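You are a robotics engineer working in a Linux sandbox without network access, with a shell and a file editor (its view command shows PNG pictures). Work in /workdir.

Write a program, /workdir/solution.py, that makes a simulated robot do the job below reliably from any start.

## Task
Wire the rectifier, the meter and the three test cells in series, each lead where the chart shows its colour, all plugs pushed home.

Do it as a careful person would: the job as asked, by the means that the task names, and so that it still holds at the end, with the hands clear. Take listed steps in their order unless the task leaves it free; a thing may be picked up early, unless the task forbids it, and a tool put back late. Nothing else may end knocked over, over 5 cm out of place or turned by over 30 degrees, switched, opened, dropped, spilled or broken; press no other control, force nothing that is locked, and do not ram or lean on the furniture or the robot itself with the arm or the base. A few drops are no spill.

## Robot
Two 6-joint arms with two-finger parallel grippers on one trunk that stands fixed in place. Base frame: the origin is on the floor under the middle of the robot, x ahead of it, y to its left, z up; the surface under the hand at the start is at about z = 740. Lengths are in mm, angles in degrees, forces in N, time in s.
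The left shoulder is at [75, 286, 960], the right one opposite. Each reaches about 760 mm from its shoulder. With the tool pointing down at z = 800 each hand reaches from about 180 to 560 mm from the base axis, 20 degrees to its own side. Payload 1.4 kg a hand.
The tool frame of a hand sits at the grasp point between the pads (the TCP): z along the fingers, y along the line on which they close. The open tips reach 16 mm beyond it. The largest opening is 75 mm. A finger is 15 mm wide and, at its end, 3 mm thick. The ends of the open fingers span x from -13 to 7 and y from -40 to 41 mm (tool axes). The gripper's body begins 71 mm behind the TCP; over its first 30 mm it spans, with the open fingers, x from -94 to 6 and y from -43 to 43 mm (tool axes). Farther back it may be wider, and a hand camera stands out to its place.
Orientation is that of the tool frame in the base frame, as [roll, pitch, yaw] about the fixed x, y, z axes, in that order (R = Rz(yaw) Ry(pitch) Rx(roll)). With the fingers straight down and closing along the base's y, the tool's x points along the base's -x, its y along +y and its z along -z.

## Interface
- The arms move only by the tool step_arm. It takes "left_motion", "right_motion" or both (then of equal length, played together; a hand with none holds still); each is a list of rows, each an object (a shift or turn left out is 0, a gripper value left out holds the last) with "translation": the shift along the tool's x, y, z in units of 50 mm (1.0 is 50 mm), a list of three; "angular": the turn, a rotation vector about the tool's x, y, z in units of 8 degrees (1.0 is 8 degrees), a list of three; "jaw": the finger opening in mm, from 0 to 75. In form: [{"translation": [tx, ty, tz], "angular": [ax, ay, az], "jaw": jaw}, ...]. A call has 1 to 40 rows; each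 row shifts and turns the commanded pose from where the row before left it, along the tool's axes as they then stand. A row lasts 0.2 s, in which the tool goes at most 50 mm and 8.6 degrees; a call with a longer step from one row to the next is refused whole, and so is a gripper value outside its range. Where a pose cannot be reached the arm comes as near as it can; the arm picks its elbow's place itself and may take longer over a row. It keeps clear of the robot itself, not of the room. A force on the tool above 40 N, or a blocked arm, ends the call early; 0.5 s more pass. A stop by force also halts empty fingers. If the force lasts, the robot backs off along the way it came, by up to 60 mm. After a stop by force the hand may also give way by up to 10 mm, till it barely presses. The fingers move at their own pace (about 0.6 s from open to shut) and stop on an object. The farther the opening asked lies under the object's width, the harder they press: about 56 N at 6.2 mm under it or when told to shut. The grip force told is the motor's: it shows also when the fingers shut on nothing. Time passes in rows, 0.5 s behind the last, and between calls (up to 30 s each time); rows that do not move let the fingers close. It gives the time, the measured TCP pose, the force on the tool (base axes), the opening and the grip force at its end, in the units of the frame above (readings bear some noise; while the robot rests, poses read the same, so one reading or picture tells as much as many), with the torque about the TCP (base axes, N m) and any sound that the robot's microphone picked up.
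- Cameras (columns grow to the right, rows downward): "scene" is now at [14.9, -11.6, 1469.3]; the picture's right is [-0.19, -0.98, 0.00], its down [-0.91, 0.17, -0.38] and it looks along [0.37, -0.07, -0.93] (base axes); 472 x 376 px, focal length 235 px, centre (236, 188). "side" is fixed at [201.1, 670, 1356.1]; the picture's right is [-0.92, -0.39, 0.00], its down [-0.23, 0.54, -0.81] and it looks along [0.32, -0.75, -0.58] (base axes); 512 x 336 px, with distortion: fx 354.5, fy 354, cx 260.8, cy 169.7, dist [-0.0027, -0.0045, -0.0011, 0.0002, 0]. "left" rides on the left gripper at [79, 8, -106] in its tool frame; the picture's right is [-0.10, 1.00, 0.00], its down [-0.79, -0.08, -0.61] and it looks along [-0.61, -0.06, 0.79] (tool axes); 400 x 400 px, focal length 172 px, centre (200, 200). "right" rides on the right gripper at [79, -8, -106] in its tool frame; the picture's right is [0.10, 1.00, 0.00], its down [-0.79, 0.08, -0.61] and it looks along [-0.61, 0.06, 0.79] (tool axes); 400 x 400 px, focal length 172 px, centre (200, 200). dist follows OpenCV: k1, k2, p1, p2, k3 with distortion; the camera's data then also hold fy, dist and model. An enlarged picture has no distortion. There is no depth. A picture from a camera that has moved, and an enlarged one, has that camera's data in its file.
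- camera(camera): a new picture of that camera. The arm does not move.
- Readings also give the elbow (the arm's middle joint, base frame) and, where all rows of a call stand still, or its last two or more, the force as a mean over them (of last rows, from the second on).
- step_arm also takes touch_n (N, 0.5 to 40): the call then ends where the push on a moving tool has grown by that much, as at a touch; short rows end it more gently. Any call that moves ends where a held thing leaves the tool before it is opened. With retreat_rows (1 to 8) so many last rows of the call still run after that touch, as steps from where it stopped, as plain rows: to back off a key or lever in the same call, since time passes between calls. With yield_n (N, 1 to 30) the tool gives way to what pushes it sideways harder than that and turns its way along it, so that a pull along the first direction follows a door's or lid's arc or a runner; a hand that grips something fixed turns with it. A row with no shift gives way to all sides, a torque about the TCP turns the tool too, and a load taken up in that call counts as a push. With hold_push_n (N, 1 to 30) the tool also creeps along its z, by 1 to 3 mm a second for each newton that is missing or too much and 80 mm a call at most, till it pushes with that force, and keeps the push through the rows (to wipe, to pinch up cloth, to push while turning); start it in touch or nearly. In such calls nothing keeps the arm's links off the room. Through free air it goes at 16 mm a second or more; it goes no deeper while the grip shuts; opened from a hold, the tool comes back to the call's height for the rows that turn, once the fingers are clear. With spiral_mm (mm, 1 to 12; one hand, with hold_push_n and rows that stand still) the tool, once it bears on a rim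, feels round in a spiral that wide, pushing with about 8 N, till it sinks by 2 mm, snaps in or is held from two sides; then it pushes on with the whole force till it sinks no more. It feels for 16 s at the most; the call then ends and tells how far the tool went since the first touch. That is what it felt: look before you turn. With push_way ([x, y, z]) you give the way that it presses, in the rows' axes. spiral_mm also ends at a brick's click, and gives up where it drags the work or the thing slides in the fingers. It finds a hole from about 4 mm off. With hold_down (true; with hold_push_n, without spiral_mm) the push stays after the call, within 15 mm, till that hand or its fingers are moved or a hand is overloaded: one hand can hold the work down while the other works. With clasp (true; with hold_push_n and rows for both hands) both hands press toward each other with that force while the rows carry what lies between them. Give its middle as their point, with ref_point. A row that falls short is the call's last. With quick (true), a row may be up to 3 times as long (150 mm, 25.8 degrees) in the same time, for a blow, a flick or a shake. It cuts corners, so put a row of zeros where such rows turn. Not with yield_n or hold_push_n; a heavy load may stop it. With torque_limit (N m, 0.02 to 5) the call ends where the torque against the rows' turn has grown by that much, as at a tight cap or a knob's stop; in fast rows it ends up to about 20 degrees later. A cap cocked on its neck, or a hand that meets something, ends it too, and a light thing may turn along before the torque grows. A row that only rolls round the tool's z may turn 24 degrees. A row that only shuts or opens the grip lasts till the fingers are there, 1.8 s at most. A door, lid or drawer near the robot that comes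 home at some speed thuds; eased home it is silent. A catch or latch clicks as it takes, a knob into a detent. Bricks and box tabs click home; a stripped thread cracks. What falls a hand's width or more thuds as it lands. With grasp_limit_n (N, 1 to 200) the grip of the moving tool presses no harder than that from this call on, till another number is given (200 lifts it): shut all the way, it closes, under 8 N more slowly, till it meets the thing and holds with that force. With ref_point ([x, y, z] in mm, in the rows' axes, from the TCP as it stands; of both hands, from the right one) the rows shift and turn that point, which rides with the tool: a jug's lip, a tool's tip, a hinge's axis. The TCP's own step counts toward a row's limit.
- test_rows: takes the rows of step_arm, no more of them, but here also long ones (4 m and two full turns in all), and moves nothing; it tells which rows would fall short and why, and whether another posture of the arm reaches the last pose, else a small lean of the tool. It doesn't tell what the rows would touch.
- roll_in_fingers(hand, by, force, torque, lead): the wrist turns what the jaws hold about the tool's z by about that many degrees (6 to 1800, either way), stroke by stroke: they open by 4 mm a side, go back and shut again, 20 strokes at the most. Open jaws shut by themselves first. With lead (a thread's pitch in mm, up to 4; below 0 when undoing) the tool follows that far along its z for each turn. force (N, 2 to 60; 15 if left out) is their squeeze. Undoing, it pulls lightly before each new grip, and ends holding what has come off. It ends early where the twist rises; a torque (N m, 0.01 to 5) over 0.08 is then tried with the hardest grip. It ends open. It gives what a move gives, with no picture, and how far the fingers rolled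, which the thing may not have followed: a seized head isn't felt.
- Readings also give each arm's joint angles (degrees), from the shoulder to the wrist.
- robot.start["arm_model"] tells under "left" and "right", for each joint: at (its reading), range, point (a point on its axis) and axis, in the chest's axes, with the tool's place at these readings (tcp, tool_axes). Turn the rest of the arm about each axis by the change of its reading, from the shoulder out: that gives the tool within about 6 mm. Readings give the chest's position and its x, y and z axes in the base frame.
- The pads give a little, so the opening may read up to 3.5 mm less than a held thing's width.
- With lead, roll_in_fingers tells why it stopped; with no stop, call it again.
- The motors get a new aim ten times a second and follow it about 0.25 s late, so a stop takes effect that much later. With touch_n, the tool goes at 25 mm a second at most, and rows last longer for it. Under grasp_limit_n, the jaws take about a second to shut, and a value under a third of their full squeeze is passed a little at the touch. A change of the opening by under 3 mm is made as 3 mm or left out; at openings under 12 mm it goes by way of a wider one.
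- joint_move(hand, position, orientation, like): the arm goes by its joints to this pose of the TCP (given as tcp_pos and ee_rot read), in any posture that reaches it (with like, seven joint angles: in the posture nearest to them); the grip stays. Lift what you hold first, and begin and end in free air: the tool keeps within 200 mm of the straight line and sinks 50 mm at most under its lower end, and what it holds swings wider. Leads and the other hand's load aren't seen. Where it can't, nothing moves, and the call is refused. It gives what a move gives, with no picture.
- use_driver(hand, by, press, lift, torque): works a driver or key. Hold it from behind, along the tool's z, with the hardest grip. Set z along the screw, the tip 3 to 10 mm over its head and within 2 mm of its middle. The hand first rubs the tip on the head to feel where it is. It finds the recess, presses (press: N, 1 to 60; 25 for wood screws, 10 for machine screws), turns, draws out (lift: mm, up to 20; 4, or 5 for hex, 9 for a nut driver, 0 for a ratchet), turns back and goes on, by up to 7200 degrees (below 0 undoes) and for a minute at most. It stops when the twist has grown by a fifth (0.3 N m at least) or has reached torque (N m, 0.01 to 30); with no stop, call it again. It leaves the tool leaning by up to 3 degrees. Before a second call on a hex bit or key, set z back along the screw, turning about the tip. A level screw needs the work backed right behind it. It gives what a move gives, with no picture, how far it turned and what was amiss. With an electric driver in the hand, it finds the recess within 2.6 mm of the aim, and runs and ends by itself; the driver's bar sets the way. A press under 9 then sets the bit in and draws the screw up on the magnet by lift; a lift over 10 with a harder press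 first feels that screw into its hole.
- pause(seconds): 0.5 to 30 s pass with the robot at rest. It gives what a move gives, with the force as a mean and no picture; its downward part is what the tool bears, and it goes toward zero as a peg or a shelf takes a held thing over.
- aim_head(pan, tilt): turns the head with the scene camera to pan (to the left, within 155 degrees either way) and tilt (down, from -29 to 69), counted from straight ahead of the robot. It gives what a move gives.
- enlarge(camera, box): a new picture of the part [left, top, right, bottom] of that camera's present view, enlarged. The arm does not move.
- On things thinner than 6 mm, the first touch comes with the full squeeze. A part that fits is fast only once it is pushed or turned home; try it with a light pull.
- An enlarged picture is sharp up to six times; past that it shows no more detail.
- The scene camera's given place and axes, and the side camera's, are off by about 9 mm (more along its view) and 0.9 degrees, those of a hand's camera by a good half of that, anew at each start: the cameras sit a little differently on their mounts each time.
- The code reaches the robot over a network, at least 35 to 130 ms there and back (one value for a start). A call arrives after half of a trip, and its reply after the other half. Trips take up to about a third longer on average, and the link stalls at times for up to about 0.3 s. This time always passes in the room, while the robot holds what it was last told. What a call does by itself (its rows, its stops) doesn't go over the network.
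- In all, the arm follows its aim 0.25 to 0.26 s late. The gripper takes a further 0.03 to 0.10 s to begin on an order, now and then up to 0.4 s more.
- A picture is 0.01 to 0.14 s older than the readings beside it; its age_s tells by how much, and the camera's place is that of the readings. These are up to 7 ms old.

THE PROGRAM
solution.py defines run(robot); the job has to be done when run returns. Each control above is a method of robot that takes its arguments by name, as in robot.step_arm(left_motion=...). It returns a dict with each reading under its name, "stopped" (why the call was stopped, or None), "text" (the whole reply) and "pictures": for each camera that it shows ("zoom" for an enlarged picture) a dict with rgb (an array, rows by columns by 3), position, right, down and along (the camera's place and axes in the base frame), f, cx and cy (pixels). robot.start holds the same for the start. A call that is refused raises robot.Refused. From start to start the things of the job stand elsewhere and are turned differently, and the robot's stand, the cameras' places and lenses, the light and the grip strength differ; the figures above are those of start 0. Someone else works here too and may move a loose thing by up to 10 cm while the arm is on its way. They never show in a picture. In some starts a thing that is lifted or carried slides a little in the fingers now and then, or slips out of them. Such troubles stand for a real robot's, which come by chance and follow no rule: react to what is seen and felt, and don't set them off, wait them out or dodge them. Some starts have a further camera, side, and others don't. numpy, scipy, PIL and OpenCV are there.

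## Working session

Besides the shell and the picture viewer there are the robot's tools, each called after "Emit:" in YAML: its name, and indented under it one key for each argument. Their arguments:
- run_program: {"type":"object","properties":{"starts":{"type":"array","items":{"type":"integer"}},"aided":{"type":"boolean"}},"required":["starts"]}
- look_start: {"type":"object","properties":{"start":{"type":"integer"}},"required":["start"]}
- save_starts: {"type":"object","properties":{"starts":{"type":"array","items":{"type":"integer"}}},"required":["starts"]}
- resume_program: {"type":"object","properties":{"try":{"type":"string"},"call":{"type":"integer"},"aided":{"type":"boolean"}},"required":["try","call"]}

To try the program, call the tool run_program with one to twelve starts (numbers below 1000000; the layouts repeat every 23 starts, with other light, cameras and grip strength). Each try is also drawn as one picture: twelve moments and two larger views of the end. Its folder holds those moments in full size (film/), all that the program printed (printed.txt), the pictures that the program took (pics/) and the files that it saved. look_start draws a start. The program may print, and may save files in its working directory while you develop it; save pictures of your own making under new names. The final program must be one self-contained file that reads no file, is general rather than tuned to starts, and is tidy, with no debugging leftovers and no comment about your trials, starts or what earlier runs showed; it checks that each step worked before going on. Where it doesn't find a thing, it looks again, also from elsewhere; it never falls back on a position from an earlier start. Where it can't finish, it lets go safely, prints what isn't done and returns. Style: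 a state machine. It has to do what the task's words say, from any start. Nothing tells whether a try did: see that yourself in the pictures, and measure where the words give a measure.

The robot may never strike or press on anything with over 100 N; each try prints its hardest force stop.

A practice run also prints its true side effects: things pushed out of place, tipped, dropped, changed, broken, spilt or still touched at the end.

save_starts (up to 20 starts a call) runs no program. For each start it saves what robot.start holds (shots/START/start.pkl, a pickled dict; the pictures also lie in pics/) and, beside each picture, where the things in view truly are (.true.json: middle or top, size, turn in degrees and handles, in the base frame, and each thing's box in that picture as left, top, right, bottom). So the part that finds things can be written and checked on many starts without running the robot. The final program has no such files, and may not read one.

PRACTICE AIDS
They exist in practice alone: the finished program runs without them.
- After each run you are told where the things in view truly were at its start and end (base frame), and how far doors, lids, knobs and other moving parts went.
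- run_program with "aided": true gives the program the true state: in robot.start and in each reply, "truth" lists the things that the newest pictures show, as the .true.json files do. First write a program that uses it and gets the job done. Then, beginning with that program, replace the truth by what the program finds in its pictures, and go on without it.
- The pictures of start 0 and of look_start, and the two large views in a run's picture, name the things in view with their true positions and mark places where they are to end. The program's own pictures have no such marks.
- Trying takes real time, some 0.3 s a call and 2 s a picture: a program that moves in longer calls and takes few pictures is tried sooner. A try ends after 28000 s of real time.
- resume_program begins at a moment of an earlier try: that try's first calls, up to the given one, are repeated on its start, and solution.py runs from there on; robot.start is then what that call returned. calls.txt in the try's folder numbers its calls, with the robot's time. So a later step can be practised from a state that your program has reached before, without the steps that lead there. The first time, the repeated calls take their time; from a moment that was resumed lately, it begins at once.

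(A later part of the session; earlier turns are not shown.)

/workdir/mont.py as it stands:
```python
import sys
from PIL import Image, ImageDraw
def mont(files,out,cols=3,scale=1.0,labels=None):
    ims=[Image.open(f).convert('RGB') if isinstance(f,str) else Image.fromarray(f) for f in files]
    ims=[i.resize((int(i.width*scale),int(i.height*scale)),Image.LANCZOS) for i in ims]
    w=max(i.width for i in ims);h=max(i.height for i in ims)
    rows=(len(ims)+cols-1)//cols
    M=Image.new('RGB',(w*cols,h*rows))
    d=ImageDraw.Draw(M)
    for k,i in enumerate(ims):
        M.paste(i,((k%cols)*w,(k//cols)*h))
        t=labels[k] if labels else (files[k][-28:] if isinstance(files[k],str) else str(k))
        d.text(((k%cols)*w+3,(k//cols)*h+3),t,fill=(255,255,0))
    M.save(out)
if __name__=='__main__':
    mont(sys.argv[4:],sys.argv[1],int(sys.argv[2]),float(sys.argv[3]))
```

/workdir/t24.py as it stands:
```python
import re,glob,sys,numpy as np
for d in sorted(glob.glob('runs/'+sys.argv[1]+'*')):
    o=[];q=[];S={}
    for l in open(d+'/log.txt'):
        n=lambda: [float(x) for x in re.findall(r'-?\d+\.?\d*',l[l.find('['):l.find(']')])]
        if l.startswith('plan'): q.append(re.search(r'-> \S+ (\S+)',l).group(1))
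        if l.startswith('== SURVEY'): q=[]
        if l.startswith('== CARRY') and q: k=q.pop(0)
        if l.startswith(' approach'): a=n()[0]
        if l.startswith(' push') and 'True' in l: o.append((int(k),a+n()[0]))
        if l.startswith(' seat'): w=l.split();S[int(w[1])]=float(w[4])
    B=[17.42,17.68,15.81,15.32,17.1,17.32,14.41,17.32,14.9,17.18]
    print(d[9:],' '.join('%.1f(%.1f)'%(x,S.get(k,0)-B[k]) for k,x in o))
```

Emit:
run_program:
  starts: [39,40,41,42,43,44,45,46,47,49,50,54]
  aided: true

```text
start 39: the program ran to its end; ended at 962 s after 571 calls; force stops 0; side effects: none; picture: runs/024_start39/film.png
truly, at the start (base frame, mm): red lead middle [369.0, 33.0, 743.0]; red plug middle [444.0, 81.0, 746.0], turned -84.0 degrees; red plug middle [453.0, 2.0, 746.0], turned -84.0 degrees; yellow lead middle [411.0, 282.0, 743.0]; yellow plug middle [498.0, 319.0, 746.0], turned -101.0 degrees; yellow plug middle [482.0, 240.0, 746.0], turned -101.0 degrees; green lead middle [304.0, -232.0, 746.0]; green plug middle [387.0, -233.0, 746.0], turned -118.0 degrees; green plug middle [369.0, -290.0, 746.0], turned -107.0 degrees; blue lead middle [330.0, -131.0, 743.0]; blue plug middle [410.0, -92.0, 746.0], turned -90.0 degrees; blue plug middle [410.0, -172.0, 746.0], turned -90.0 degrees; black lead middle [292.0, -55.0, 741.0]; black plug middle [480.0, -392.0, 746.0], turned -83.0 degrees; black plug middle [395.0, 318.0, 746.0], turned -83.0 degrees
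truly, at the end (base frame, mm): red lead middle [454.0, 161.0, 766.0]; red plug middle [530.0, 215.0, 780.0], turned -91.0 degrees; red plug middle [530.0, 110.0, 780.0], turned -90.0 degrees; yellow lead middle [455.0, -14.0, 769.0]; yellow plug middle [530.0, 50.0, 780.0], turned -90.0 degrees; yellow plug middle [530.0, -60.0, 780.0], turned -90.0 degrees; green lead middle [452.0, -159.0, 767.0]; green plug middle [530.0, -120.0, 780.0], turned -90.0 degrees; green plug middle [530.0, -200.0, 780.0], turned -90.0 degrees; blue lead middle [452.0, -297.0, 765.0]; blue plug middle [530.0, -260.0, 780.0], turned -90.0 degrees; blue plug middle [530.0, -340.0, 780.0], turned -90.0 degrees; black lead middle [347.0, -57.0, 749.0]; black plug middle [530.0, -400.0, 780.0], turned -90.0 degrees; black plug middle [530.0, 285.0, 780.0], turned -90.0 degrees
All plugs are home, as the chart shows them.

start 40: the program ran to its end; ended at 816 s after 523 calls; force stops 0; side effects: none; picture: runs/024_start40/film.png
truly, at the start (base frame, mm): red lead middle [380.0, -56.0, 743.0]; red plug middle [467.0, -35.0, 746.0], turned -103.0 degrees; red plug middle [449.0, -113.0, 746.0], turned -103.0 degrees; yellow lead middle [334.0, 97.0, 744.0]; yellow plug middle [400.0, 156.0, 746.0], turned -74.0 degrees; yellow plug middle [423.0, 82.0, 746.0], turned -75.0 degrees; green lead middle [395.0, -355.0, 743.0]; green plug middle [484.0, -347.0, 746.0], turned -111.0 degrees; green plug middle [455.0, -421.0, 746.0], turned -111.0 degrees; blue lead middle [345.0, -186.0, 743.0]; blue plug middle [432.0, -166.0, 746.0], turned -105.0 degrees; blue plug middle [413.0, -244.0, 746.0], turned -103.0 degrees; black lead middle [322.0, -162.0,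 743.0]; black plug middle [465.0, -526.0, 746.0], turned -91.0 degrees; black plug middle [482.0, 189.0, 746.0], turned -91.0 degrees
truly, at the end (base frame, mm): red lead middle [452.0, 62.0, 771.0]; red plug middle [530.0, 115.0, 780.0], turned -90.0 degrees; red plug middle [530.0, 10.0, 780.0], turned -90.0 degrees; yellow lead middle [456.0, -107.0, 762.0]; yellow plug middle [530.0, -50.0, 780.0], turned -89.0 degrees; yellow plug middle [530.0, -160.0, 780.0], turned -90.0 degrees; green lead middle [450.0, -262.0, 771.0]; green plug middle [528.0, -220.0, 780.0], turned -90.0 degrees; green plug middle [530.0, -300.0, 780.0], turned -90.0 degrees; blue lead middle [452.0, -398.0, 768.0]; blue plug middle [530.0, -360.0, 780.0], turned -90.0 degrees; blue plug middle [530.0, -440.0, 780.0], turned -90.0 degrees; black lead middle [378.0, -123.0, 749.0]; black plug middle [530.0, -500.0, 780.0], turned -90.0 degrees; black plug middle [530.0, 185.0, 780.0], turned -90.0 degrees
All plugs are home, as the chart shows them.

start 41: the program ran to its end; ended at 806 s after 498 calls; force stops 0; side effects: none; picture: runs/024_start41/film.png
truly, at the start (base frame, mm): red lead middle [261.0, -2.0, 743.0]; red plug middle [308.0, 72.0, 746.0], turned -59.0 degrees; red plug middle [350.0, 7.0, 746.0], turned -59.0 degrees; yellow lead middle [315.0, 138.0, 743.0]; yellow plug middle [378.0, 202.0, 746.0], turned -71.0 degrees; yellow plug middle [404.0, 126.0, 746.0], turned -71.0 degrees; green lead middle [309.0, -318.0, 743.0]; green plug middle [364.0, -247.0, 746.0], turned -64.0 degrees; green plug middle [399.0, -319.0, 746.0], turned -64.0 degrees; blue lead middle [285.0, -82.0, 743.0]; blue plug middle [374.0, -67.0, 746.0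], turned -107.0 degrees; blue plug middle [349.0, -142.0, 746.0], turned -104.0 degrees; black lead middle [214.0, -9.0, 685.0]; black plug middle [319.0, -376.0, 746.0], turned -113.0 degrees; black plug middle [391.0, 332.0, 746.0], turned -74.0 degrees
truly, at the end (base frame, mm): red lead middle [403.0, 161.0, 766.0]; red plug middle [480.0, 215.0, 780.0], turned -90.0 degrees; red plug middle [480.0, 110.0, 780.0], turned -90.0 degrees; yellow lead middle [403.0, -5.0, 770.0]; yellow plug middle [480.0, 50.0, 780.0], turned -90.0 degrees; yellow plug middle [480.0, -60.0, 780.0], turned -90.0 degrees; green lead middle [401.0, -160.0, 768.0]; green plug middle [480.0, -120.0, 780.0], turned -90.0 degrees; green plug middle [480.0, -200.0, 780.0], turned -90.0 degrees; blue lead middle [403.0, -298.0, 763.0]; blue plug middle [480.0, -260.0, 780.0], turned -90.0 degrees; blue plug middle [480.0, -340.0, 780.0], turned -90.0 degrees; black lead middle [300.0, -56.0, 750.0]; black plug middle [480.0, -400.0, 780.0], turned -90.0 degrees; black plug middle [480.0, 285.0, 780.0], turned -90.0 degrees
All plugs are home, as the chart shows them.

start 42: the program ran to its end; ended at 736 s after 467 calls; force stops 0; side effects: none; picture: runs/024_start42/film.png
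truly, at the start (base frame, mm): red lead middle [304.0, 77.0, 746.0]; red plug middle [365.0, 143.0, 746.0], turned -68.0 degrees; red plug middle [392.0, 68.0, 746.0], turned -69.0 degrees; yellow lead middle [380.0, 181.0, 743.0]; yellow plug middle [454.0, 211.0, 746.0], turned -85.0 degrees; yellow plug middle [461.0, 131.0, 746.0], turned -85.0 degrees; green lead middle [352.0, -252.0, 743.0]; green plug middle [427.0, -203.0, 746.0], turned -84.0 degrees; green plug middle [436.0, -283.0, 746.0], turned -84.0 degrees; blue lead middle [310.0, -105.0, 746.0]; blue plug middle [395.0, -82.0, 746.0], turned -103.0 degrees; blue plug middle [383.0, -158.0, 746.0], turned -100.0 degrees; black lead middle [318.0, 18.0, 742.0]; black plug middle [478.0, -334.0, 746.0], turned -88.0 degrees; black plug middle [451.0, 381.0, 746.0], turned -88.0 degrees
truly, at the end (base frame, mm): red lead middle [453.0, 212.0, 769.0]; red plug middle [530.0, 265.0, 780.0], turned -90.0 degrees; red plug middle [530.0, 160.0, 780.0], turned -90.0 degrees; yellow lead middle [455.0, 57.0, 772.0]; yellow plug middle [530.0, 100.0, 780.0], turned -90.0 degrees; yellow plug middle [530.0, -10.0, 780.0], turned -90.0 degrees; green lead middle [451.0, -110.0, 770.0]; green plug middle [530.0, -70.0, 780.0], turned -90.0 degrees; green plug middle [530.0, -150.0, 780.0], turned -90.0 degrees; blue lead middle [452.0, -249.0, 765.0]; blue plug middle [530.0, -210.0, 780.0], turned -90.0 degrees; blue plug middle [530.0, -290.0, 780.0], turned -90.0 degrees; black lead middle [354.0, 10.0, 749.0]; black plug middle [530.0, -350.0, 780.0], turned -90.0 degrees; black plug middle [530.0, 335.0, 780.0], turned -90.0 degrees
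All plugs are home, as the chart shows them.

start 43: the program ran to its end; ended at 885 s after 531 calls; force stops 0; side effects: none; picture: runs/024_start43/film.png
truly, at the start (base frame, mm): red lead middle [378.0, -70.0, 743.0]; red plug middle [468.0, -70.0, 746.0], turned -116.0 degrees; red plug middle [432.0, -141.0, 746.0], turned -116.0 degrees; yellow lead middle [391.0, 19.0, 743.0]; yellow plug middle [473.0, 52.0, 746.0], turned -94.0 degrees; yellow plug middle [468.0, -27.0, 746.0], turned -94.0 degrees; green lead middle [362.0, -408.0, 743.0]; green plug middle [451.0, -415.0, 746.0], turned -121.0 degrees; green plug middle [410.0, -484.0, 746.0], turned -121.0 degrees; blue lead middle [376.0, -302.0, 743.0]; blue plug middle [425.0, -227.0, 746.0], turned -60.0 degrees; blue plug middle [465.0, -296.0, 746.0], turned -60.0 degrees; black lead middle [315.0, -165.0, 742.0]; black plug middle [446.0, -528.0, 746.0], turned -92.0 degrees; black plug middle [478.0, 186.0, 746.0], turned -93.0 degrees
truly, at the end (base frame, mm): red lead middle [452.0, 62.0, 772.0]; red plug middle [530.0, 115.0, 780.0], turned -90.0 degrees; red plug middle [530.0, 10.0, 780.0], turned -90.0 degrees; yellow lead middle [456.0, -106.0, 763.0]; yellow plug middle [530.0, -50.0, 780.0], turned -90.0 degrees; yellow plug middle [530.0, -160.0, 780.0], turned -90.0 degrees; green lead middle [451.0, -260.0, 770.0]; green plug middle [530.0, -220.0, 780.0], turned -90.0 degrees; green plug middle [530.0, -300.0, 780.0], turned -90.0 degrees; blue lead middle [452.0, -402.0, 766.0]; blue plug middle [530.0, -360.0, 780.0], turned -90.0 degrees; blue plug middle [530.0, -440.0, 780.0], turned -90.0 degrees; black lead middle [353.0, -162.0,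 749.0]; black plug middle [530.0, -500.0, 780.0], turned -90.0 degrees; black plug middle [530.0, 185.0, 780.0], turned -90.0 degrees
All plugs are home, as the chart shows them.

start 44: the program ran to its end; ended at 745 s after 524 calls; force stops 0; side effects: none; picture: runs/024_start44/film.png
truly, at the start (base frame, mm): red lead middle [388.0, -34.0, 743.0]; red plug middle [477.0, -22.0, 746.0], turned -109.0 degrees; red plug middle [451.0, -98.0, 746.0], turned -109.0 degrees; yellow lead middle [375.0, 85.0, 743.0]; yellow plug middle [463.0, 98.0, 746.0], turned -108.0 degrees; yellow plug middle [438.0, 22.0, 746.0], turned -108.0 degrees; green lead middle [401.0, -465.0, 743.0]; green plug middle [469.0, -407.0, 746.0], turned -77.0 degrees; green plug middle [488.0, -485.0, 746.0], turned -77.0 degrees; blue lead middle [285.0, -212.0, 745.0]; blue plug middle [372.0, -202.0, 746.0], turned -111.0 degrees; blue plug middle [349.0, -277.0, 746.0], turned -111.0 degrees; black lead middle [281.0, -194.0, 737.0]; black plug middle [460.0, -536.0, 746.0], turned -85.0 degrees; black plug middle [398.0, 175.0, 746.0], turned -85.0 degrees
truly, at the end (base frame, mm): red lead middle [453.0, 62.0, 769.0]; red plug middle [530.0, 115.0, 780.0], turned -90.0 degrees; red plug middle [530.0, 10.0, 780.0], turned -90.0 degrees; yellow lead middle [455.0, -106.0, 762.0]; yellow plug middle [530.0, -50.0, 780.0], turned -91.0 degrees; yellow plug middle [530.0, -160.0, 780.0], turned -90.0 degrees; green lead middle [491.0, -370.0, 762.0]; green plug middle [532.0, -420.0, 746.0], turned 16.0 degrees; green plug middle [522.0, -429.0, 746.0], turned 25.0 degrees; blue lead middle [452.0, -393.0, 773.0]; blue plug middle [530.0, -360.0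, 780.0], turned -90.0 degrees; blue plug middle [530.0, -440.0, 780.0], turned -90.0 degrees; black lead middle [345.0, -159.0, 750.0]; black plug middle [530.0, -500.0, 780.0], turned -90.0 degrees; black plug middle [530.0, 185.0, 780.0], turned -90.0 degrees
No plug is home in: cell A -, cell B +

start 45: the program ran to its end; ended at 807 s after 533 calls; force stops 0; side effects: none; picture: runs/024_start45/film.png
truly, at the start (base frame, mm): red lead middle [346.0, 41.0, 743.0]; red plug middle [395.0, 116.0, 746.0], turned -60.0 degrees; red plug middle [435.0, 47.0, 746.0], turned -60.0 degrees; yellow lead middle [354.0, 257.0, 743.0]; yellow plug middle [441.0, 277.0, 746.0], turned -103.0 degrees; yellow plug middle [423.0, 199.0, 746.0], turned -103.0 degrees; green lead middle [320.0, -280.0, 743.0]; green plug middle [404.0, -248.0, 746.0], turned -95.0 degrees; green plug middle [396.0, -328.0, 746.0], turned -95.0 degrees; blue lead middle [246.0, -95.0, 746.0]; blue plug middle [314.0, -33.0, 746.0], turned -72.0 degrees; blue plug middle [332.0, -110.0, 746.0], turned -72.0 degrees; black lead middle [279.0, -44.0, 742.0]; black plug middle [444.0, -393.0, 746.0], turned -87.0 degrees; black plug middle [407.0, 321.0, 746.0], turned -87.0 degrees
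truly, at the end (base frame, mm): red lead middle [404.0, 211.0, 764.0]; red plug middle [480.0, 265.0, 780.0], turned -90.0 degrees; red plug middle [480.0, 160.0, 780.0], turned -90.0 degrees; yellow lead middle [404.0, 45.0, 767.0]; yellow plug middle [480.0, 100.0, 780.0], turned -90.0 degrees; yellow plug middle [480.0, -10.0, 780.0], turned -90.0 degrees; green lead middle [402.0, -109.0, 766.0]; green plug middle [480.0, -70.0, 780.0], turned -90.0 degrees; green plug middle [480.0, -150.0, 780.0], turned -90.0 degrees; blue lead middle [401.0, -250.0, 769.0]; blue plug middle [480.0, -210.0, 780.0], turned -90.0 degrees; blue plug middle [480.0, -290.0, 780.0], turned -90.0 degrees; black lead middle [314.0, -30.0, 749.0]; black plug middle [480.0, -350.0, 779.0], turned -90.0 degrees; black plug middle [480.0, 335.0, 780.0], turned -90.0 degrees
All plugs are home, as the chart shows them.

start 46: the program ran to its end; ended at 703 s after 472 calls; force stops 0; side effects: none; picture: runs/024_start46/film.png
truly, at the start (base frame, mm): red lead middle [322.0, 43.0, 743.0]; red plug middle [408.0, 66.0, 746.0], turned -101.0 degrees; red plug middle [392.0, -12.0, 746.0], turned -101.0 degrees; yellow lead middle [328.0, 192.0, 743.0]; yellow plug middle [413.0, 220.0, 746.0], turned -98.0 degrees; yellow plug middle [401.0, 141.0, 746.0], turned -98.0 degrees; green lead middle [252.0, -296.0, 743.0]; green plug middle [310.0, -228.0, 746.0], turned -66.0 degrees; green plug middle [342.0, -301.0, 746.0], turned -66.0 degrees; blue lead middle [344.0, -92.0, 743.0]; blue plug middle [426.0, -57.0, 746.0], turned -94.0 degrees; blue plug middle [422.0, -137.0, 746.0], turned -94.0 degrees; black lead middle [200.0, -76.0, 633.0]; black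 plug middle [313.0, -400.0, 746.0], turned -117.0 degrees; black plug middle [301.0, 259.0, 746.0], turned -56.0 degrees
truly, at the end (base frame, mm): red lead middle [404.0, 161.0, 765.0]; red plug middle [480.0, 215.0, 780.0], turned -90.0 degrees; red plug middle [480.0, 110.0, 780.0], turned -90.0 degrees; yellow lead middle [403.0, -5.0, 768.0]; yellow plug middle [480.0, 50.0, 780.0], turned -90.0 degrees; yellow plug middle [480.0, -60.0, 780.0], turned -90.0 degrees; green lead middle [401.0, -160.0, 769.0]; green plug middle [480.0, -120.0, 780.0], turned -90.0 degrees; green plug middle [480.0, -200.0, 780.0], turned -90.0 degrees; blue lead middle [402.0, -297.0, 765.0]; blue plug middle [480.0, -260.0, 780.0], turned -90.0 degrees; blue plug middle [480.0, -340.0, 779.0], turned -89.0 degrees; black lead middle [319.0, -56.0, 760.0]; black plug middle [480.0, -400.0, 780.0], turned -89.0 degrees; black plug middle [480.0, 285.0, 780.0], turned -89.0 degrees
All plugs are home, as the chart shows them.

start 47: the program ran to its end; ended at 940 s after 584 calls; force stops 0; side effects: none; picture: runs/024_start47/film.png
truly, at the start (base frame, mm): red lead middle [348.0, 6.0, 743.0]; red plug middle [438.0, 2.0, 746.0], turned -119.0 degrees; red plug middle [399.0, -68.0, 746.0], turned -119.0 degrees; yellow lead middle [351.0, 142.0, 743.0]; yellow plug middle [440.0, 152.0, 746.0], turned -110.0 degrees; yellow plug middle [412.0, 76.0, 746.0], turned -110.0 degrees; green lead middle [271.0, -402.0, 743.0]; green plug middle [322.0, -329.0, 746.0], turned -61.0 degrees; green plug middle [361.0, -399.0, 746.0], turned -62.0 degrees; blue lead middle [307.0, -232.0, 743.0]; blue plug middle [389.0, -196.0, 746.0], turned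 -93.0 degrees; blue plug middle [385.0, -276.0, 746.0], turned -93.0 degrees; black lead middle [185.0, -68.0, 620.0]; black plug middle [253.0, -425.0, 746.0], turned -131.0 degrees; black plug middle [291.0, 266.0, 746.0], turned -61.0 degrees
truly, at the end (base frame, mm): red lead middle [403.0, 113.0, 770.0]; red plug middle [480.0, 165.0, 780.0], turned -90.0 degrees; red plug middle [480.0, 60.0, 780.0], turned -90.0 degrees; yellow lead middle [404.0, -53.0, 766.0]; yellow plug middle [480.0, 0.0, 780.0], turned -90.0 degrees; yellow plug middle [480.0, -110.0, 780.0], turned -91.0 degrees; green lead middle [401.0, -210.0, 770.0]; green plug middle [480.0, -170.0, 780.0], turned -90.0 degrees; green plug middle [480.0, -250.0, 780.0], turned -90.0 degrees; blue lead middle [402.0, -350.0, 768.0]; blue plug middle [480.0, -310.0, 780.0], turned -90.0 degrees; blue plug middle [480.0, -390.0, 780.0], turned -90.0 degrees; black lead middle [323.0, -124.0, 756.0]; black plug middle [479.0, -450.0, 780.0], turned -90.0 degrees; black plug middle [480.0, 235.0, 780.0], turned -89.0 degrees
All plugs are home, as the chart shows them.

start 49: the program ran to its end; ended at 875 s after 581 calls; force stops 0; side effects: none; picture: runs/024_start49/film.png
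truly, at the start (base frame, mm): red lead middle [379.0, 87.0, 744.0]; red plug middle [467.0, 110.0, 746.0], turned -102.0 degrees; red plug middle [449.0, 31.0, 746.0], turned -102.0 degrees; yellow lead middle [392.0, 104.0, 743.0]; yellow plug middle [471.0, 146.0, 746.0], turned -89.0 degrees; yellow plug middle [473.0, 66.0, 746.0], turned -88.0 degrees; green lead middle [317.0, -331.0, 743.0]; green plug middle [385.0, -273.0, 746.0], turned -76.0 degrees; green plug middle [404.0, -351.0, 746.0], turned -76.0 degrees; blue lead middle [375.0, -173.0, 743.0]; blue plug middle [460.0, -142.0, 746.0], turned -97.0 degrees; blue plug middle [450.0, -222.0, 746.0], turned -97.0 degrees; black lead middle [243.0, -67.0, 634.0]; black plug middle [376.0, -386.0, 746.0], turned -104.0 degrees; black plug middle [324.0, 283.0, 746.0], turned -61.0 degrees
truly, at the end (base frame, mm): red lead middle [453.0, 113.0, 770.0]; red plug middle [530.0, 165.0, 780.0], turned -90.0 degrees; red plug middle [530.0, 60.0, 780.0], turned -90.0 degrees; yellow lead middle [453.0, -55.0, 769.0]; yellow plug middle [530.0, 0.0, 780.0], turned -90.0 degrees; yellow plug middle [530.0, -110.0, 780.0], turned -90.0 degrees; green lead middle [451.0, -210.0, 769.0]; green plug middle [530.0, -170.0, 780.0], turned -90.0 degrees; green plug middle [530.0, -250.0, 780.0], turned -90.0 degrees; blue lead middle [452.0, -347.0, 766.0]; blue plug middle [530.0, -310.0, 780.0], turned -90.0 degrees; blue plug middle [530.0, -390.0, 780.0], turned -91.0 degrees; black lead middle [365.0, -123.0, 751.0]; black plug middle [530.0, -450.0, 780.0], turned -90.0 degrees; black plug middle [530.0, 235.0, 780.0], turned -89.0 degrees
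All plugs are home, as the chart shows them.

start 50: the program ran to its end; ended at 981 s after 623 calls; force stops 0; side effects: none; picture: runs/024_start50/film.png
truly, at the start (base frame, mm): red lead middle [387.0, -90.0, 743.0]; red plug middle [459.0, -38.0, 746.0], turned -81.0 degrees; red plug middle [472.0, -117.0, 746.0], turned -81.0 degrees; yellow lead middle [381.0, 100.0, 743.0]; yellow plug middle [470.0, 104.0, 746.0], turned -114.0 degrees; yellow plug middle [438.0, 31.0, 746.0], turned -114.0 degrees; green lead middle [327.0, -380.0, 743.0]; green plug middle [416.0, -373.0, 746.0], turned -112.0 degrees; green plug middle [386.0, -447.0, 746.0], turned -112.0 degrees; blue lead middle [390.0, -278.0, 743.0]; blue plug middle [466.0, -231.0, 746.0], turned -85.0 degrees; blue plug middle [474.0, -311.0, 746.0], turned -85.0 degrees; black lead middle [249.0, -138.0, 633.0]; black plug middle [361.0, -463.0, 746.0], turned -117.0 degrees; black plug middle [353.0, 194.0, 746.0], turned -58.0 degrees
truly, at the end (base frame, mm): red lead middle [452.0, 62.0, 773.0]; red plug middle [530.0, 115.0, 780.0], turned -90.0 degrees; red plug middle [530.0, 10.0, 780.0], turned -90.0 degrees; yellow lead middle [456.0, -106.0, 762.0]; yellow plug middle [530.0, -50.0, 780.0], turned -90.0 degrees; yellow plug middle [530.0, -160.0, 780.0], turned -90.0 degrees; green lead middle [452.0, -260.0, 768.0]; green plug middle [530.0, -220.0, 780.0], turned -90.0 degrees; green plug middle [530.0, -300.0, 780.0], turned -90.0 degrees; blue lead middle [452.0, -398.0, 766.0]; blue plug middle [530.0, -360.0, 780.0], turned -90.0 degrees; blue plug middle [530.0, -440.0, 780.0], turned -90.0 degrees; black lead middle [346.0, -152.0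, 753.0]; black plug middle [530.0, -500.0, 780.0], turned -90.0 degrees; black plug middle [530.0, 185.0, 780.0], turned -90.0 degrees
All plugs are home, as the chart shows them.

start 54: the program ran to its end; ended at 783 s after 498 calls; force stops 0; side effects: none; picture: runs/024_start54/film.png
truly, at the start (base frame, mm): red lead middle [352.0, 14.0, 743.0]; red plug middle [423.0, 68.0, 746.0], turned -79.0 degrees; red plug middle [438.0, -11.0, 746.0], turned -79.0 degrees; yellow lead middle [301.0, 115.0, 743.0]; yellow plug middle [345.0, 193.0, 746.0], turned -57.0 degrees; yellow plug middle [390.0, 126.0, 746.0], turned -56.0 degrees; green lead middle [336.0, -378.0, 743.0]; green plug middle [397.0, -312.0, 746.0], turned -69.0 degrees; green plug middle [425.0, -387.0, 746.0], turned -69.0 degrees; blue lead middle [301.0, -152.0, 743.0]; blue plug middle [388.0, -134.0, 746.0], turned -105.0 degrees; blue plug middle [368.0, -211.0, 746.0], turned -105.0 degrees; black lead middle [255.0, -67.0, 742.0]; black plug middle [361.0, -438.0, 746.0], turned -96.0 degrees; black plug middle [441.0, 272.0, 746.0], turned -96.0 degrees
truly, at the end (base frame, mm): red lead middle [403.0, 161.0, 767.0]; red plug middle [480.0, 215.0, 780.0], turned -90.0 degrees; red plug middle [480.0, 110.0, 780.0], turned -90.0 degrees; yellow lead middle [403.0, -5.0, 770.0]; yellow plug middle [480.0, 50.0, 780.0], turned -90.0 degrees; yellow plug middle [480.0, -60.0, 780.0], turned -90.0 degrees; green lead middle [401.0, -160.0, 769.0]; green plug middle [480.0, -120.0, 780.0], turned -90.0 degrees; green plug middle [480.0, -200.0, 780.0], turned -90.0 degrees; blue lead middle [402.0, -300.0, 768.0]; blue plug middle [480.0, -260.0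, 780.0], turned -90.0 degrees; blue plug middle [480.0, -340.0, 780.0], turned -90.0 degrees; black lead middle [300.0, -62.0, 749.0]; black plug middle [480.0, -400.0, 779.0], turned -90.0 degrees; black plug middle [480.0, 285.0, 780.0], turned -90.0 degrees
All plugs are home, as the chart shows them.
```

```bash
cd /workdir && cp -r src src_v024; grep -E "TROUBLE|stopped" runs/024_*/log.txt | cut -c10-170; grep -E "^(plan|bench|TROUBLE)| grip | refind" runs/024_start44/log.txt | cut -c1-210 | head -60; python3 t24.py 024
```

```text
start44/log.txt:TROUBLE PLAN no loose plug is both in sight and in reach
start44/log.txt:TROUBLE PLAN no loose plug is both in sight and in reach
start44/log.txt:TROUBLE PLAN no loose plug is both in sight and in reach
start44/log.txt:TROUBLE PLAN no loose plug is both in sight and in reach
start44/log.txt:TROUBLE PLAN no loose plug is both in sight and in reach
start44/log.txt:TROUBLE PLAN no loose plug is both in sight and in reach
start44/log.txt:TROUBLE PLAN no loose plug is both in sight and in reach
start44/log.txt:TROUBLE PLAN no loose plug is both in sight and in reach
start44/log.txt:TROUBLE PLAN no loose plug is both in sight and in reach
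start44/log.txt:TROUBLE PLAN no loose plug is both in sight and in reach
start44/log.txt:TROUBLE PLAN no loose plug is both in sight and in reach
start47/log.txt:TROUBLE LINE_UP the green plug sits badly in the fingers
bench unseen set() standing [] ('red', [282, -95], -20, 0.83) ('red', [206, -68], -18, 0.82) ('yellow', [162, -108], -18, 0.79) ('yellow', [86, -83], -18, np.float32(0.71)) ('green', [670, -58], 14, np.float32(
plan left yellow [ 86. -83.] -18 -> -115.00 None rest 1 0.00 cost 4.05 tilt 38.00 skew 0 jaw 30.00
 refind shift [0.27 0.39 0.  ] yaw 0.00 score 0.87 | true-est [-1.1 -1.5 -1.5] dyaw 0 tilt 90 estpitch 0
 refind shift [-1.17  0.41  0.  ] yaw 0.00 score 0.87 | true-est [-0.1 -2.2 -1.5] dyaw 0 tilt 90 estpitch 0
 grip Grip(colour='yellow', tip=array([-25.74,   0.  ,  34.01]), tilt=np.float64(37.82589053486389)) 9.90
bench unseen set() standing [] ('red', [282, -95], -20, 0.83) ('red', [206, -68], -18, 0.82) ('yellow', [-115, -91], -2, 0.77) ('yellow', [-43, -97], 2, np.float32(0.76)) ('green', [592, -76], 14, np.float32(0.
plan left red [206. -68.] -18 -> 70.00 1 rest 1 0 cost 2.68 tilt 38.00 skew 0 jaw 30.00
 refind shift [-1.26 -0.79  0.  ] yaw -1.50 score 0.86 | true-est [ 0.6 -0.6 -2.4] dyaw 0 tilt 90 estpitch 0
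 refind shift [-1.36 -0.64  0.  ] yaw 0.00 score 0.86 | true-est [ 2.1 -0.4 -2.4] dyaw 0 tilt 90 estpitch 0
 grip Grip(colour='red', tip=array([-24.4 ,   0.  ,  33.72]), tilt=np.float64(38.11654300842462)) 9.90
  grip fit [ 1.    0.35 -0.2  -0.9 ] 0.74
bench unseen set() standing [] ('red', [165, -78], -27, 0.78) ('yellow', [-115, -91], -2, 0.77) ('yellow', [-43, -97], 2, np.float32(0.76)) ('green', [592, -76], 14, np.float32(0.65)) ('green', [670, -58], 14, 
plan left red [165. -78.] -27 -> 175.00 2 rest 0 0 cost 2.42 tilt 38.00 skew 0 jaw 30.00
 refind shift [-0.66 -0.01  0.  ] yaw 0.00 score 0.86 | true-est [-0.9 -0.6 -2.3] dyaw 0 tilt 90 estpitch 0
 refind shift [-0.67 -1.18  0.  ] yaw 0.00 score 0.85 | true-est [ 0.3  0.1 -2.3] dyaw 0 tilt 90 estpitch 0
 grip Grip(colour='red', tip=array([-25.82,  -0.  ,  34.59]), tilt=np.float64(38.35557000875277)) 10.10
  grip fit [ 0.    0.25 -0.2  -0.6 ] 0.78
  grip fit [0. 0. 0. 0.] 0.77
bench unseen set() standing [] ('yellow', [-115, -91], -2, 0.77) ('yellow', [-43, -97], 2, np.float32(0.75)) ('green', [592, -76], 14, np.float32(0.66)) ('green', [670, -58], 14, np.float32(0.65)) ('blue', [385
plan left yellow [-115.  -91.] -2 -> 144.89 None rest 1 20 cost 28.00 tilt 38.00 skew 0 jaw 30.00
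 refind shift [-2.03 -0.56  0.  ] yaw 0.00 score 0.84 | true-est [ 0.9 -0.5 -2.5] dyaw -0 tilt 89 estpitch 0
 refind shift [-0.31  0.21  0.  ] yaw 0.00 score 0.86 | true-est [ 1.2 -0.7 -2.5] dyaw -0 tilt 89 estpitch 0
 grip Grip(colour='yellow', tip=array([-25.71,   0.  ,  34.47]), tilt=np.float64(38.054272768239294)) 9.90
bench unseen set() standing [] ('yellow', [230, -104], -6, 0.83) ('yellow', [141, -92], -9, 0.78) ('green', [592, -76], 15, np.float32(0.65)) ('green', [670, -58], 14, np.float32(0.63)) ('blue', [385, -174], -2
plan right yellow [ 230. -104.] -6 -> 345.00 4 rest -1 0 cost 0.00 tilt 38.00 skew 0 jaw 30.00
 refind shift [-0.2  -1.14  0.  ] yaw 0.00 score 0.87 | true-est [-0.2  0.8 -1.5] dyaw 0 tilt 90 estpitch 0
 refind shift [-0.74  0.32  0.  ] yaw 0.00 score 0.88 | true-est [ 0.5  0.4 -1.5] dyaw 0 tilt 90 estpitch 0
 grip Grip(colour='yellow', tip=array([-24.9 ,   0.  ,  34.62]), tilt=np.float64(38.45565992982549)) 9.90
  grip fit [ 0.    0.25 -0.2  -0.6 ] 0.79
  grip fit [0. 0. 0. 0.] 0.80
bench unseen set() standing [] ('yellow', [248, -73], 18, 0.82) ('green', [670, -58], 14, np.float32(0.67)) ('green', [592, -76], 15, np.float32(0.66)) ('blue', [385, -174], -21, 0.84) ('blue', [460, -197], -21
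plan right yellow [248. -73.] 18 -> 235.00 3 rest 0 0 cost 0.00 tilt 38.00 skew 0 jaw 30.00
 refind shift [-1.64  0.35  0.  ] yaw 0.00 score 0.85 | true-est [ 0.2 -0.6 -2.1] dyaw 1 tilt 88 estpitch 0
 refind shift [-1.34  0.54  0.  ] yaw 0.00 score 0.85 | true-est [ 1.6 -0.7 -2.1] dyaw 1 tilt 88 estpitch 0
 grip Grip(colour='yellow', tip=array([-25.15,  -0.  ,  34.44]), tilt=np.float64(38.13301981109933)) 10.30
  grip fit [-1.   0.   0.4 -3. ] 0.80
bench unseen set() standing [] ('green', [670, -58], 14, np.float32(0.65)) ('green', [593, -76], 14, np.float32(0.65)) ('blue', [385, -173], -20, 0.84) ('blue', [460, -197], -21, 0.83) ('black', [11, -147], 4, 
plan right green [593. -76.] 14 -> 410.00 None rest 1 0.00 cost 8.27 tilt 38.00 skew 0 jaw 30.00
 refind shift [-2.39 -0.55  0.  ] yaw 0.00 score 0.80 | true-est [ 1.5  0.3 -1.9] dyaw -0 tilt 90 estpitch 0
 refind shift [-3.01 -0.97  0.  ] yaw 1.50 score 0.76 | true-est [ 4.2  1.8 -1.9] dyaw -2 tilt 90 estpitch 0
 grip Grip(colour='green', tip=array([-24.77,  -0.  ,  33.74]), tilt=np.float64(38.35133393681243)) 9.90
bench unseen set() standing [] ('green', [407, -88], -3, 0.73) ('green', [454, -94], 2, 0.72) ('blue', [385, -174], -20, 0.84) ('blue', [460, -196], -21, 0.84) ('black', [11, -147], 4, 0.89) ('black', [720, -86
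plan right blue [ 385. -174.] -20 -> 545.00 7 rest 1 0 cost 1.93 tilt 38.00 skew 0 jaw 30.00
 refind shift [ 4.96 -2.79  0.  ] yaw 0.00 score 0.86 | true-est [-4.3  2.7 -0.2] dyaw -0 tilt 90 estpitch 0
 refind shift [ 1.43 -0.48  0.  ] yaw 0.00 score 0.88 | true-est [-5.5  3.6 -0.2] dyaw -0 tilt 90 estpitch 0
 grip Grip(colour='blue', tip=array([-23.55,  -0.  ,  34.59]), tilt=np.float64(39.08244352632693)) 9.90
  grip fit [-5.    0.35  0.4  -0.3 ] 0.63
bench unseen set() standing [] ('green', [602, -11], -75, 0.57) ('green', [611, -21], -57, 0.57) ('blue', [640, -99], -42, 0.86) ('black', [14, -147], 6, 0.9) ('black', [721, -86], -9, 0.87)
plan left black [  14. -147.] 6 -> 0.00 0 rest 0 0 cost 0.00 tilt 38.00 skew 0 jaw 30.00
plan right black [721. -86.] -9 -> 685.00 9 rest 0 0 cost 0.00 tilt 38.00 skew 0 jaw 30.00
 refind shift [-1.52  0.46  0.  ] yaw 0.00 score 0.92 | true-est [-0.  -0.5 -2.3] dyaw 1 tilt 90 estpitch 0
 refind shift [-0.93 -0.37  0.  ] yaw 0.00 score 0.91 | true-est [ 0.9 -0.1 -2.3] dyaw 1 tilt 90 estpitch 0
 grip Grip(colour='black', tip=array([-25.34,  -0.  ,  34.68]), tilt=np.float64(38.355497954355435)) 9.90
 refind shift [-3.97 -0.96  0.  ] yaw 0.00 score 0.80 | true-est [ 2.9 -1.1 -2.7] dyaw -1 tilt 90 estpitch 0
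 refind shift [-3.6  -1.15  0.  ] yaw 0.00 score 0.83 | true-est [ 6.6 -0.6 -2.7] dyaw -1 tilt 90 estpitch 0
 refind shift [ 8.04 -0.68  0.  ] yaw 0.00 score 0.83 | true-est [-1.2  1.4  1.2] dyaw -1 tilt 90 estpitch 0
 grip Grip(colour='black', tip=array([-26.  ,  -0.  ,  34.54]), tilt=np.float64(38.01637166128403)) 9.90
  grip fit [ 1.   0.  -0.6 -0.9] 0.82
  grip fit [ 0.    0.35 -0.8  -0.9 ] 0.77
bench unseen set() standing [] ('green', [611, -21], -57, 0.57) ('green', [602, -11], -75, 0.57) ('blue', [640, -99], -42, 0.86)
start39 14.4(0.2) 16.2(0.2) 15.6(0.2) 15.2(-0.1) 15.2(0.4) 9.8(-0.1) 12.7(0.3) 14.8(0.6) 16.4(0.3) 12.1(0.5)
start40 14.2(0.4) 14.3(0.2) 13.7(0.0) 15.4(-0.9) 15.2(0.0) 15.9(0.1) 17.1(0.3) 16.7(0.3) 18.2(0.2) 15.0(-0.6)
start41 15.0(-0.2) 14.7(-0.1) 14.5(-0.2) 13.9(-0.3) 14.8(-0.3) 15.1(-0.2) 13.2(0.2) 16.2(-0.5) 12.2(-0.0) 11.8(-0.2)
start42 14.2(0.0) 14.4(0.4) 14.4(0.5) 14.4(0.1) 17.4(0.1) 15.2(0.1) 17.6(0.2) 14.2(0.4) 17.9(-0.2) 14.5(0.1)
start43 13.9(0.1) 16.5(-0.2) 14.2(-0.4) 15.5(-0.2) 13.6(0.1) 10.7(-0.4) 16.0(-0.2) 11.7(-0.1) 14.3(-0.2) 14.3(-0.6)
start44 14.9(0.2) 17.8(-0.1) 15.5(-0.2) 14.3(-0.3) 16.7(-0.6) 16.5(0.4) 17.1(-0.9) 18.7(-0.7)
start45 14.9(-0.1) 15.2(-0.2) 17.0(0.1) 15.1(0.1) 15.1(0.1) 15.3(-0.4) 15.6(0.6) 16.1(0.2) 18.6(-0.3) 15.2(-0.2)
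start46 17.9(0.5) 17.2(-0.5) 15.5(-0.3) 15.2(-0.6) 15.5(-0.5) 17.4(-0.5) 13.5(-0.3) 15.0(-0.3) 14.3(-0.2) 13.5(0.2)
start47 16.7(-0.2) 19.9(-0.4) 12.9(-0.4) 14.4(-0.1) 16.7(-0.2) 16.2(0.3) 15.9(-0.1) 15.6(0.2) 14.5(0.3) 16.1(0.0)
start49 18.6(-0.1) 18.5(-0.1) 13.7(0.3) 15.4(0.5) 17.4(0.4) 15.5(0.4) 13.7(0.1) 14.5(0.0) 15.0(0.2) 14.6(0.3)
start50 17.5(0.2) 18.7(0.3) 15.8(0.0) 17.7(0.1) 11.5(0.2) 15.7(0.5) 16.6(0.3) 18.0(0.3) 14.2(0.2) 17.0(0.2)
start54 13.8(0.1) 17.2(-0.1) 14.2(-0.2) 12.6(0.1) 15.1(-0.1) 15.5(-0.2) 13.4(-0.0) 14.4(-0.0) 7.8(0.1) 15.6(-0.1)
```

View /workdir/runs/024_start44/film.png

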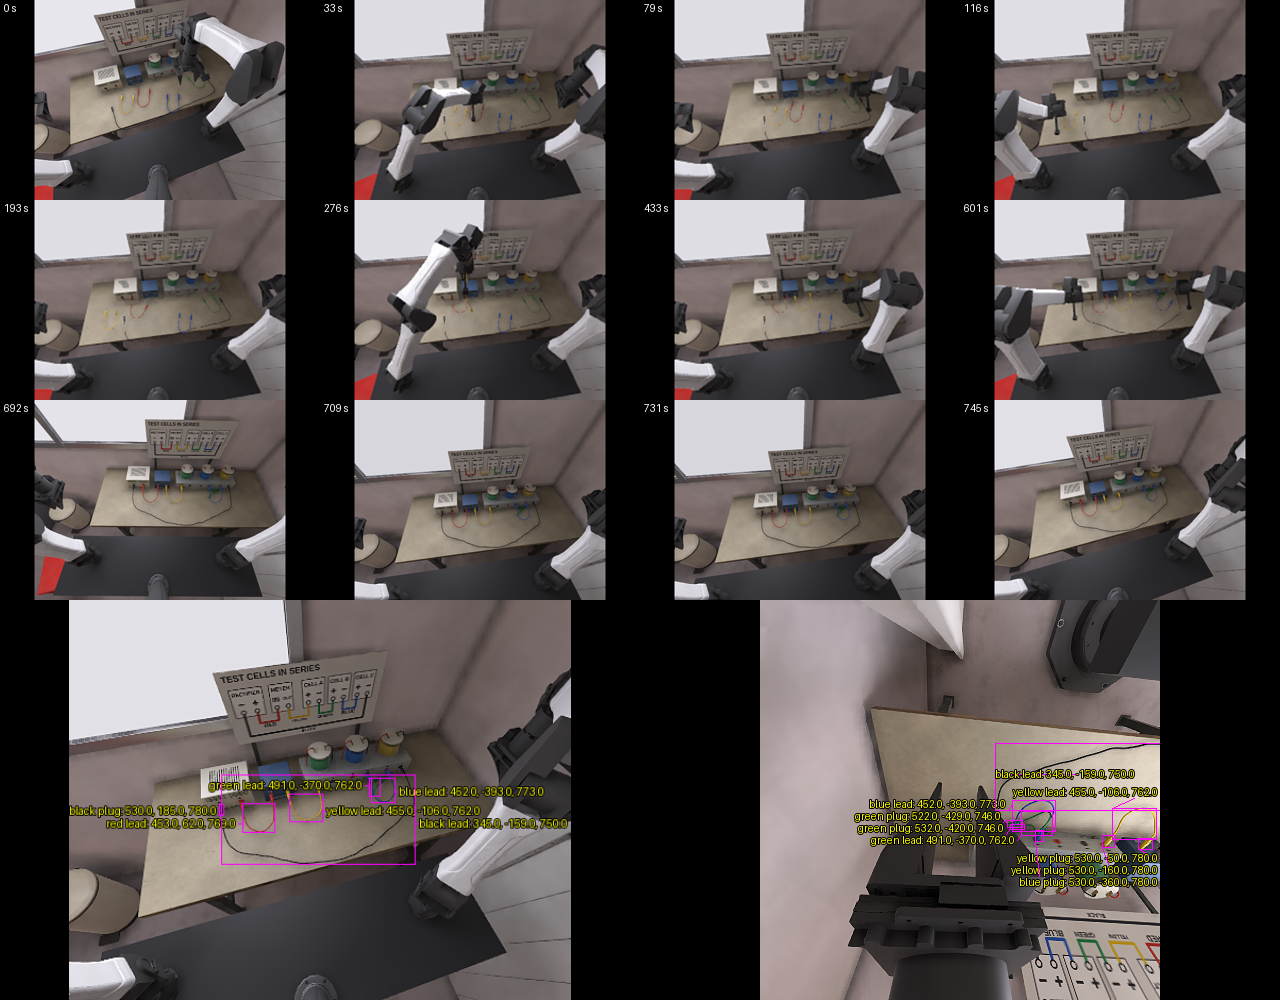

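```bash
cd /workdir && ls runs/024_start44/*bench* | head -12 | tr '\n' ' '; grep -n "^bench\|^plan\|  test" runs/024_start44/log.txt | sed -n '13,40p' | cut -c1-330; f=$(ls runs/024_start44/*bench* | sed -n '7,9p'); python3 mont.py v/a.png 1 1.0 $f
```

```text
runs/024_start44/s019_bench.jpg runs/024_start44/s022_bench.jpg runs/024_start44/s028_bench.jpg runs/024_start44/s037_bench.jpg runs/024_start44/s040_bench.jpg runs/024_start44/s049_bench.jpg runs/024_start44/s054_bench.jpg runs/024_start44/s057_bench.jpg runs/024_start44/s063_bench.jpg runs/024_start44/s074_bench.jpg runs/024_start44/s081_bench.jpg runs/024_start44/s082_bench.jpg 306:bench unseen set() standing [] ('green', [670, -58], 14, np.float32(0.65)) ('green', [593, -76], 14, np.float32(0.65)) ('blue', [385, -173], -20, 0.84) ('blue', [460, -197], -21, 0.83) ('black', [11, -147], 4, 0.89) ('black', [720, -86], 4, np.float32(0.4))
309:plan right green [593. -76.] 14 -> 410.00 None rest 1 0.00 cost 8.27 tilt 38.00 skew 0 jaw 30.00
336:bench unseen set() standing [] ('green', [407, -88], -3, 0.73) ('green', [454, -94], 2, 0.72) ('blue', [385, -174], -20, 0.84) ('blue', [460, -196], -21, 0.84) ('black', [11, -147], 4, 0.89) ('black', [720, -86], 4, np.float32(0.42))
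339:plan right blue [ 385. -174.] -20 -> 545.00 7 rest 1 0 cost 1.93 tilt 38.00 skew 0 jaw 30.00
387:bench unseen set() standing [] ('green', [602, -11], -75, 0.57) ('green', [611, -21], -57, 0.57) ('blue', [640, -99], -42, 0.86) ('black', [14, -147], 6, 0.9) ('black', [721, -86], -9, 0.87)
390:plan left black [  14. -147.] 6 -> 0.00 0 rest 0 0 cost 0.00 tilt 38.00 skew 0 jaw 30.00
391:plan right black [721. -86.] -9 -> 685.00 9 rest 0 0 cost 0.00 tilt 38.00 skew 0 jaw 30.00
488:bench unseen set() standing [] ('green', [611, -21], -57, 0.57) ('green', [602, -11], -75, 0.57) ('blue', [640, -99], -42, 0.86)
490:plan right blue [640. -99.] -42 -> 625.00 8 rest 0 0 cost 2.05 tilt 38.00 skew 0 jaw 30.00
546:bench unseen set() standing [] ('green', [611, -21], -57, 0.57) ('green', [602, -11], -75, 0.55)
559:bench unseen set() standing [] ('green', [601, -11], -75, 0.57) ('green', [611, -21], -57, 0.52)
572:bench unseen set() standing [] ('green', [601, -11], -75, 0.6) ('green', [611, -22], -57, 0.54)
585:bench unseen set() standing [] ('green', [602, -10], -75, 0.54) ('green', [612, -20], -58, 0.53)
598:bench unseen set() standing [] ('green', [611, -21], -57, 0.56) ('green', [602, -11], -75, 0.56)
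611:bench unseen set() standing [] ('green', [601, -11], -75, 0.55) ('green', [611, -21], -58, 0.54)
624:bench unseen set() standing [] ('green', [602, -11], -75, 0.59) ('green', [611, -21], -57, 0.54)
637:bench unseen set() standing [] ('green', [602, -10], -75, 0.55) ('green', [612, -20], -57, 0.52)
650:bench unseen set() standing [] ('green', [601, -11], -75, 0.55) ('green', [611, -21], -58, 0.52)
663:bench unseen set() standing [] ('green', [611, -21], -57, 0.57) ('green', [601, -11], -75, 0.56)
676:bench unseen set() standing [] ('green', [601, -11], -75, 0.58) ('green', [611, -22], -58, 0.56)
```

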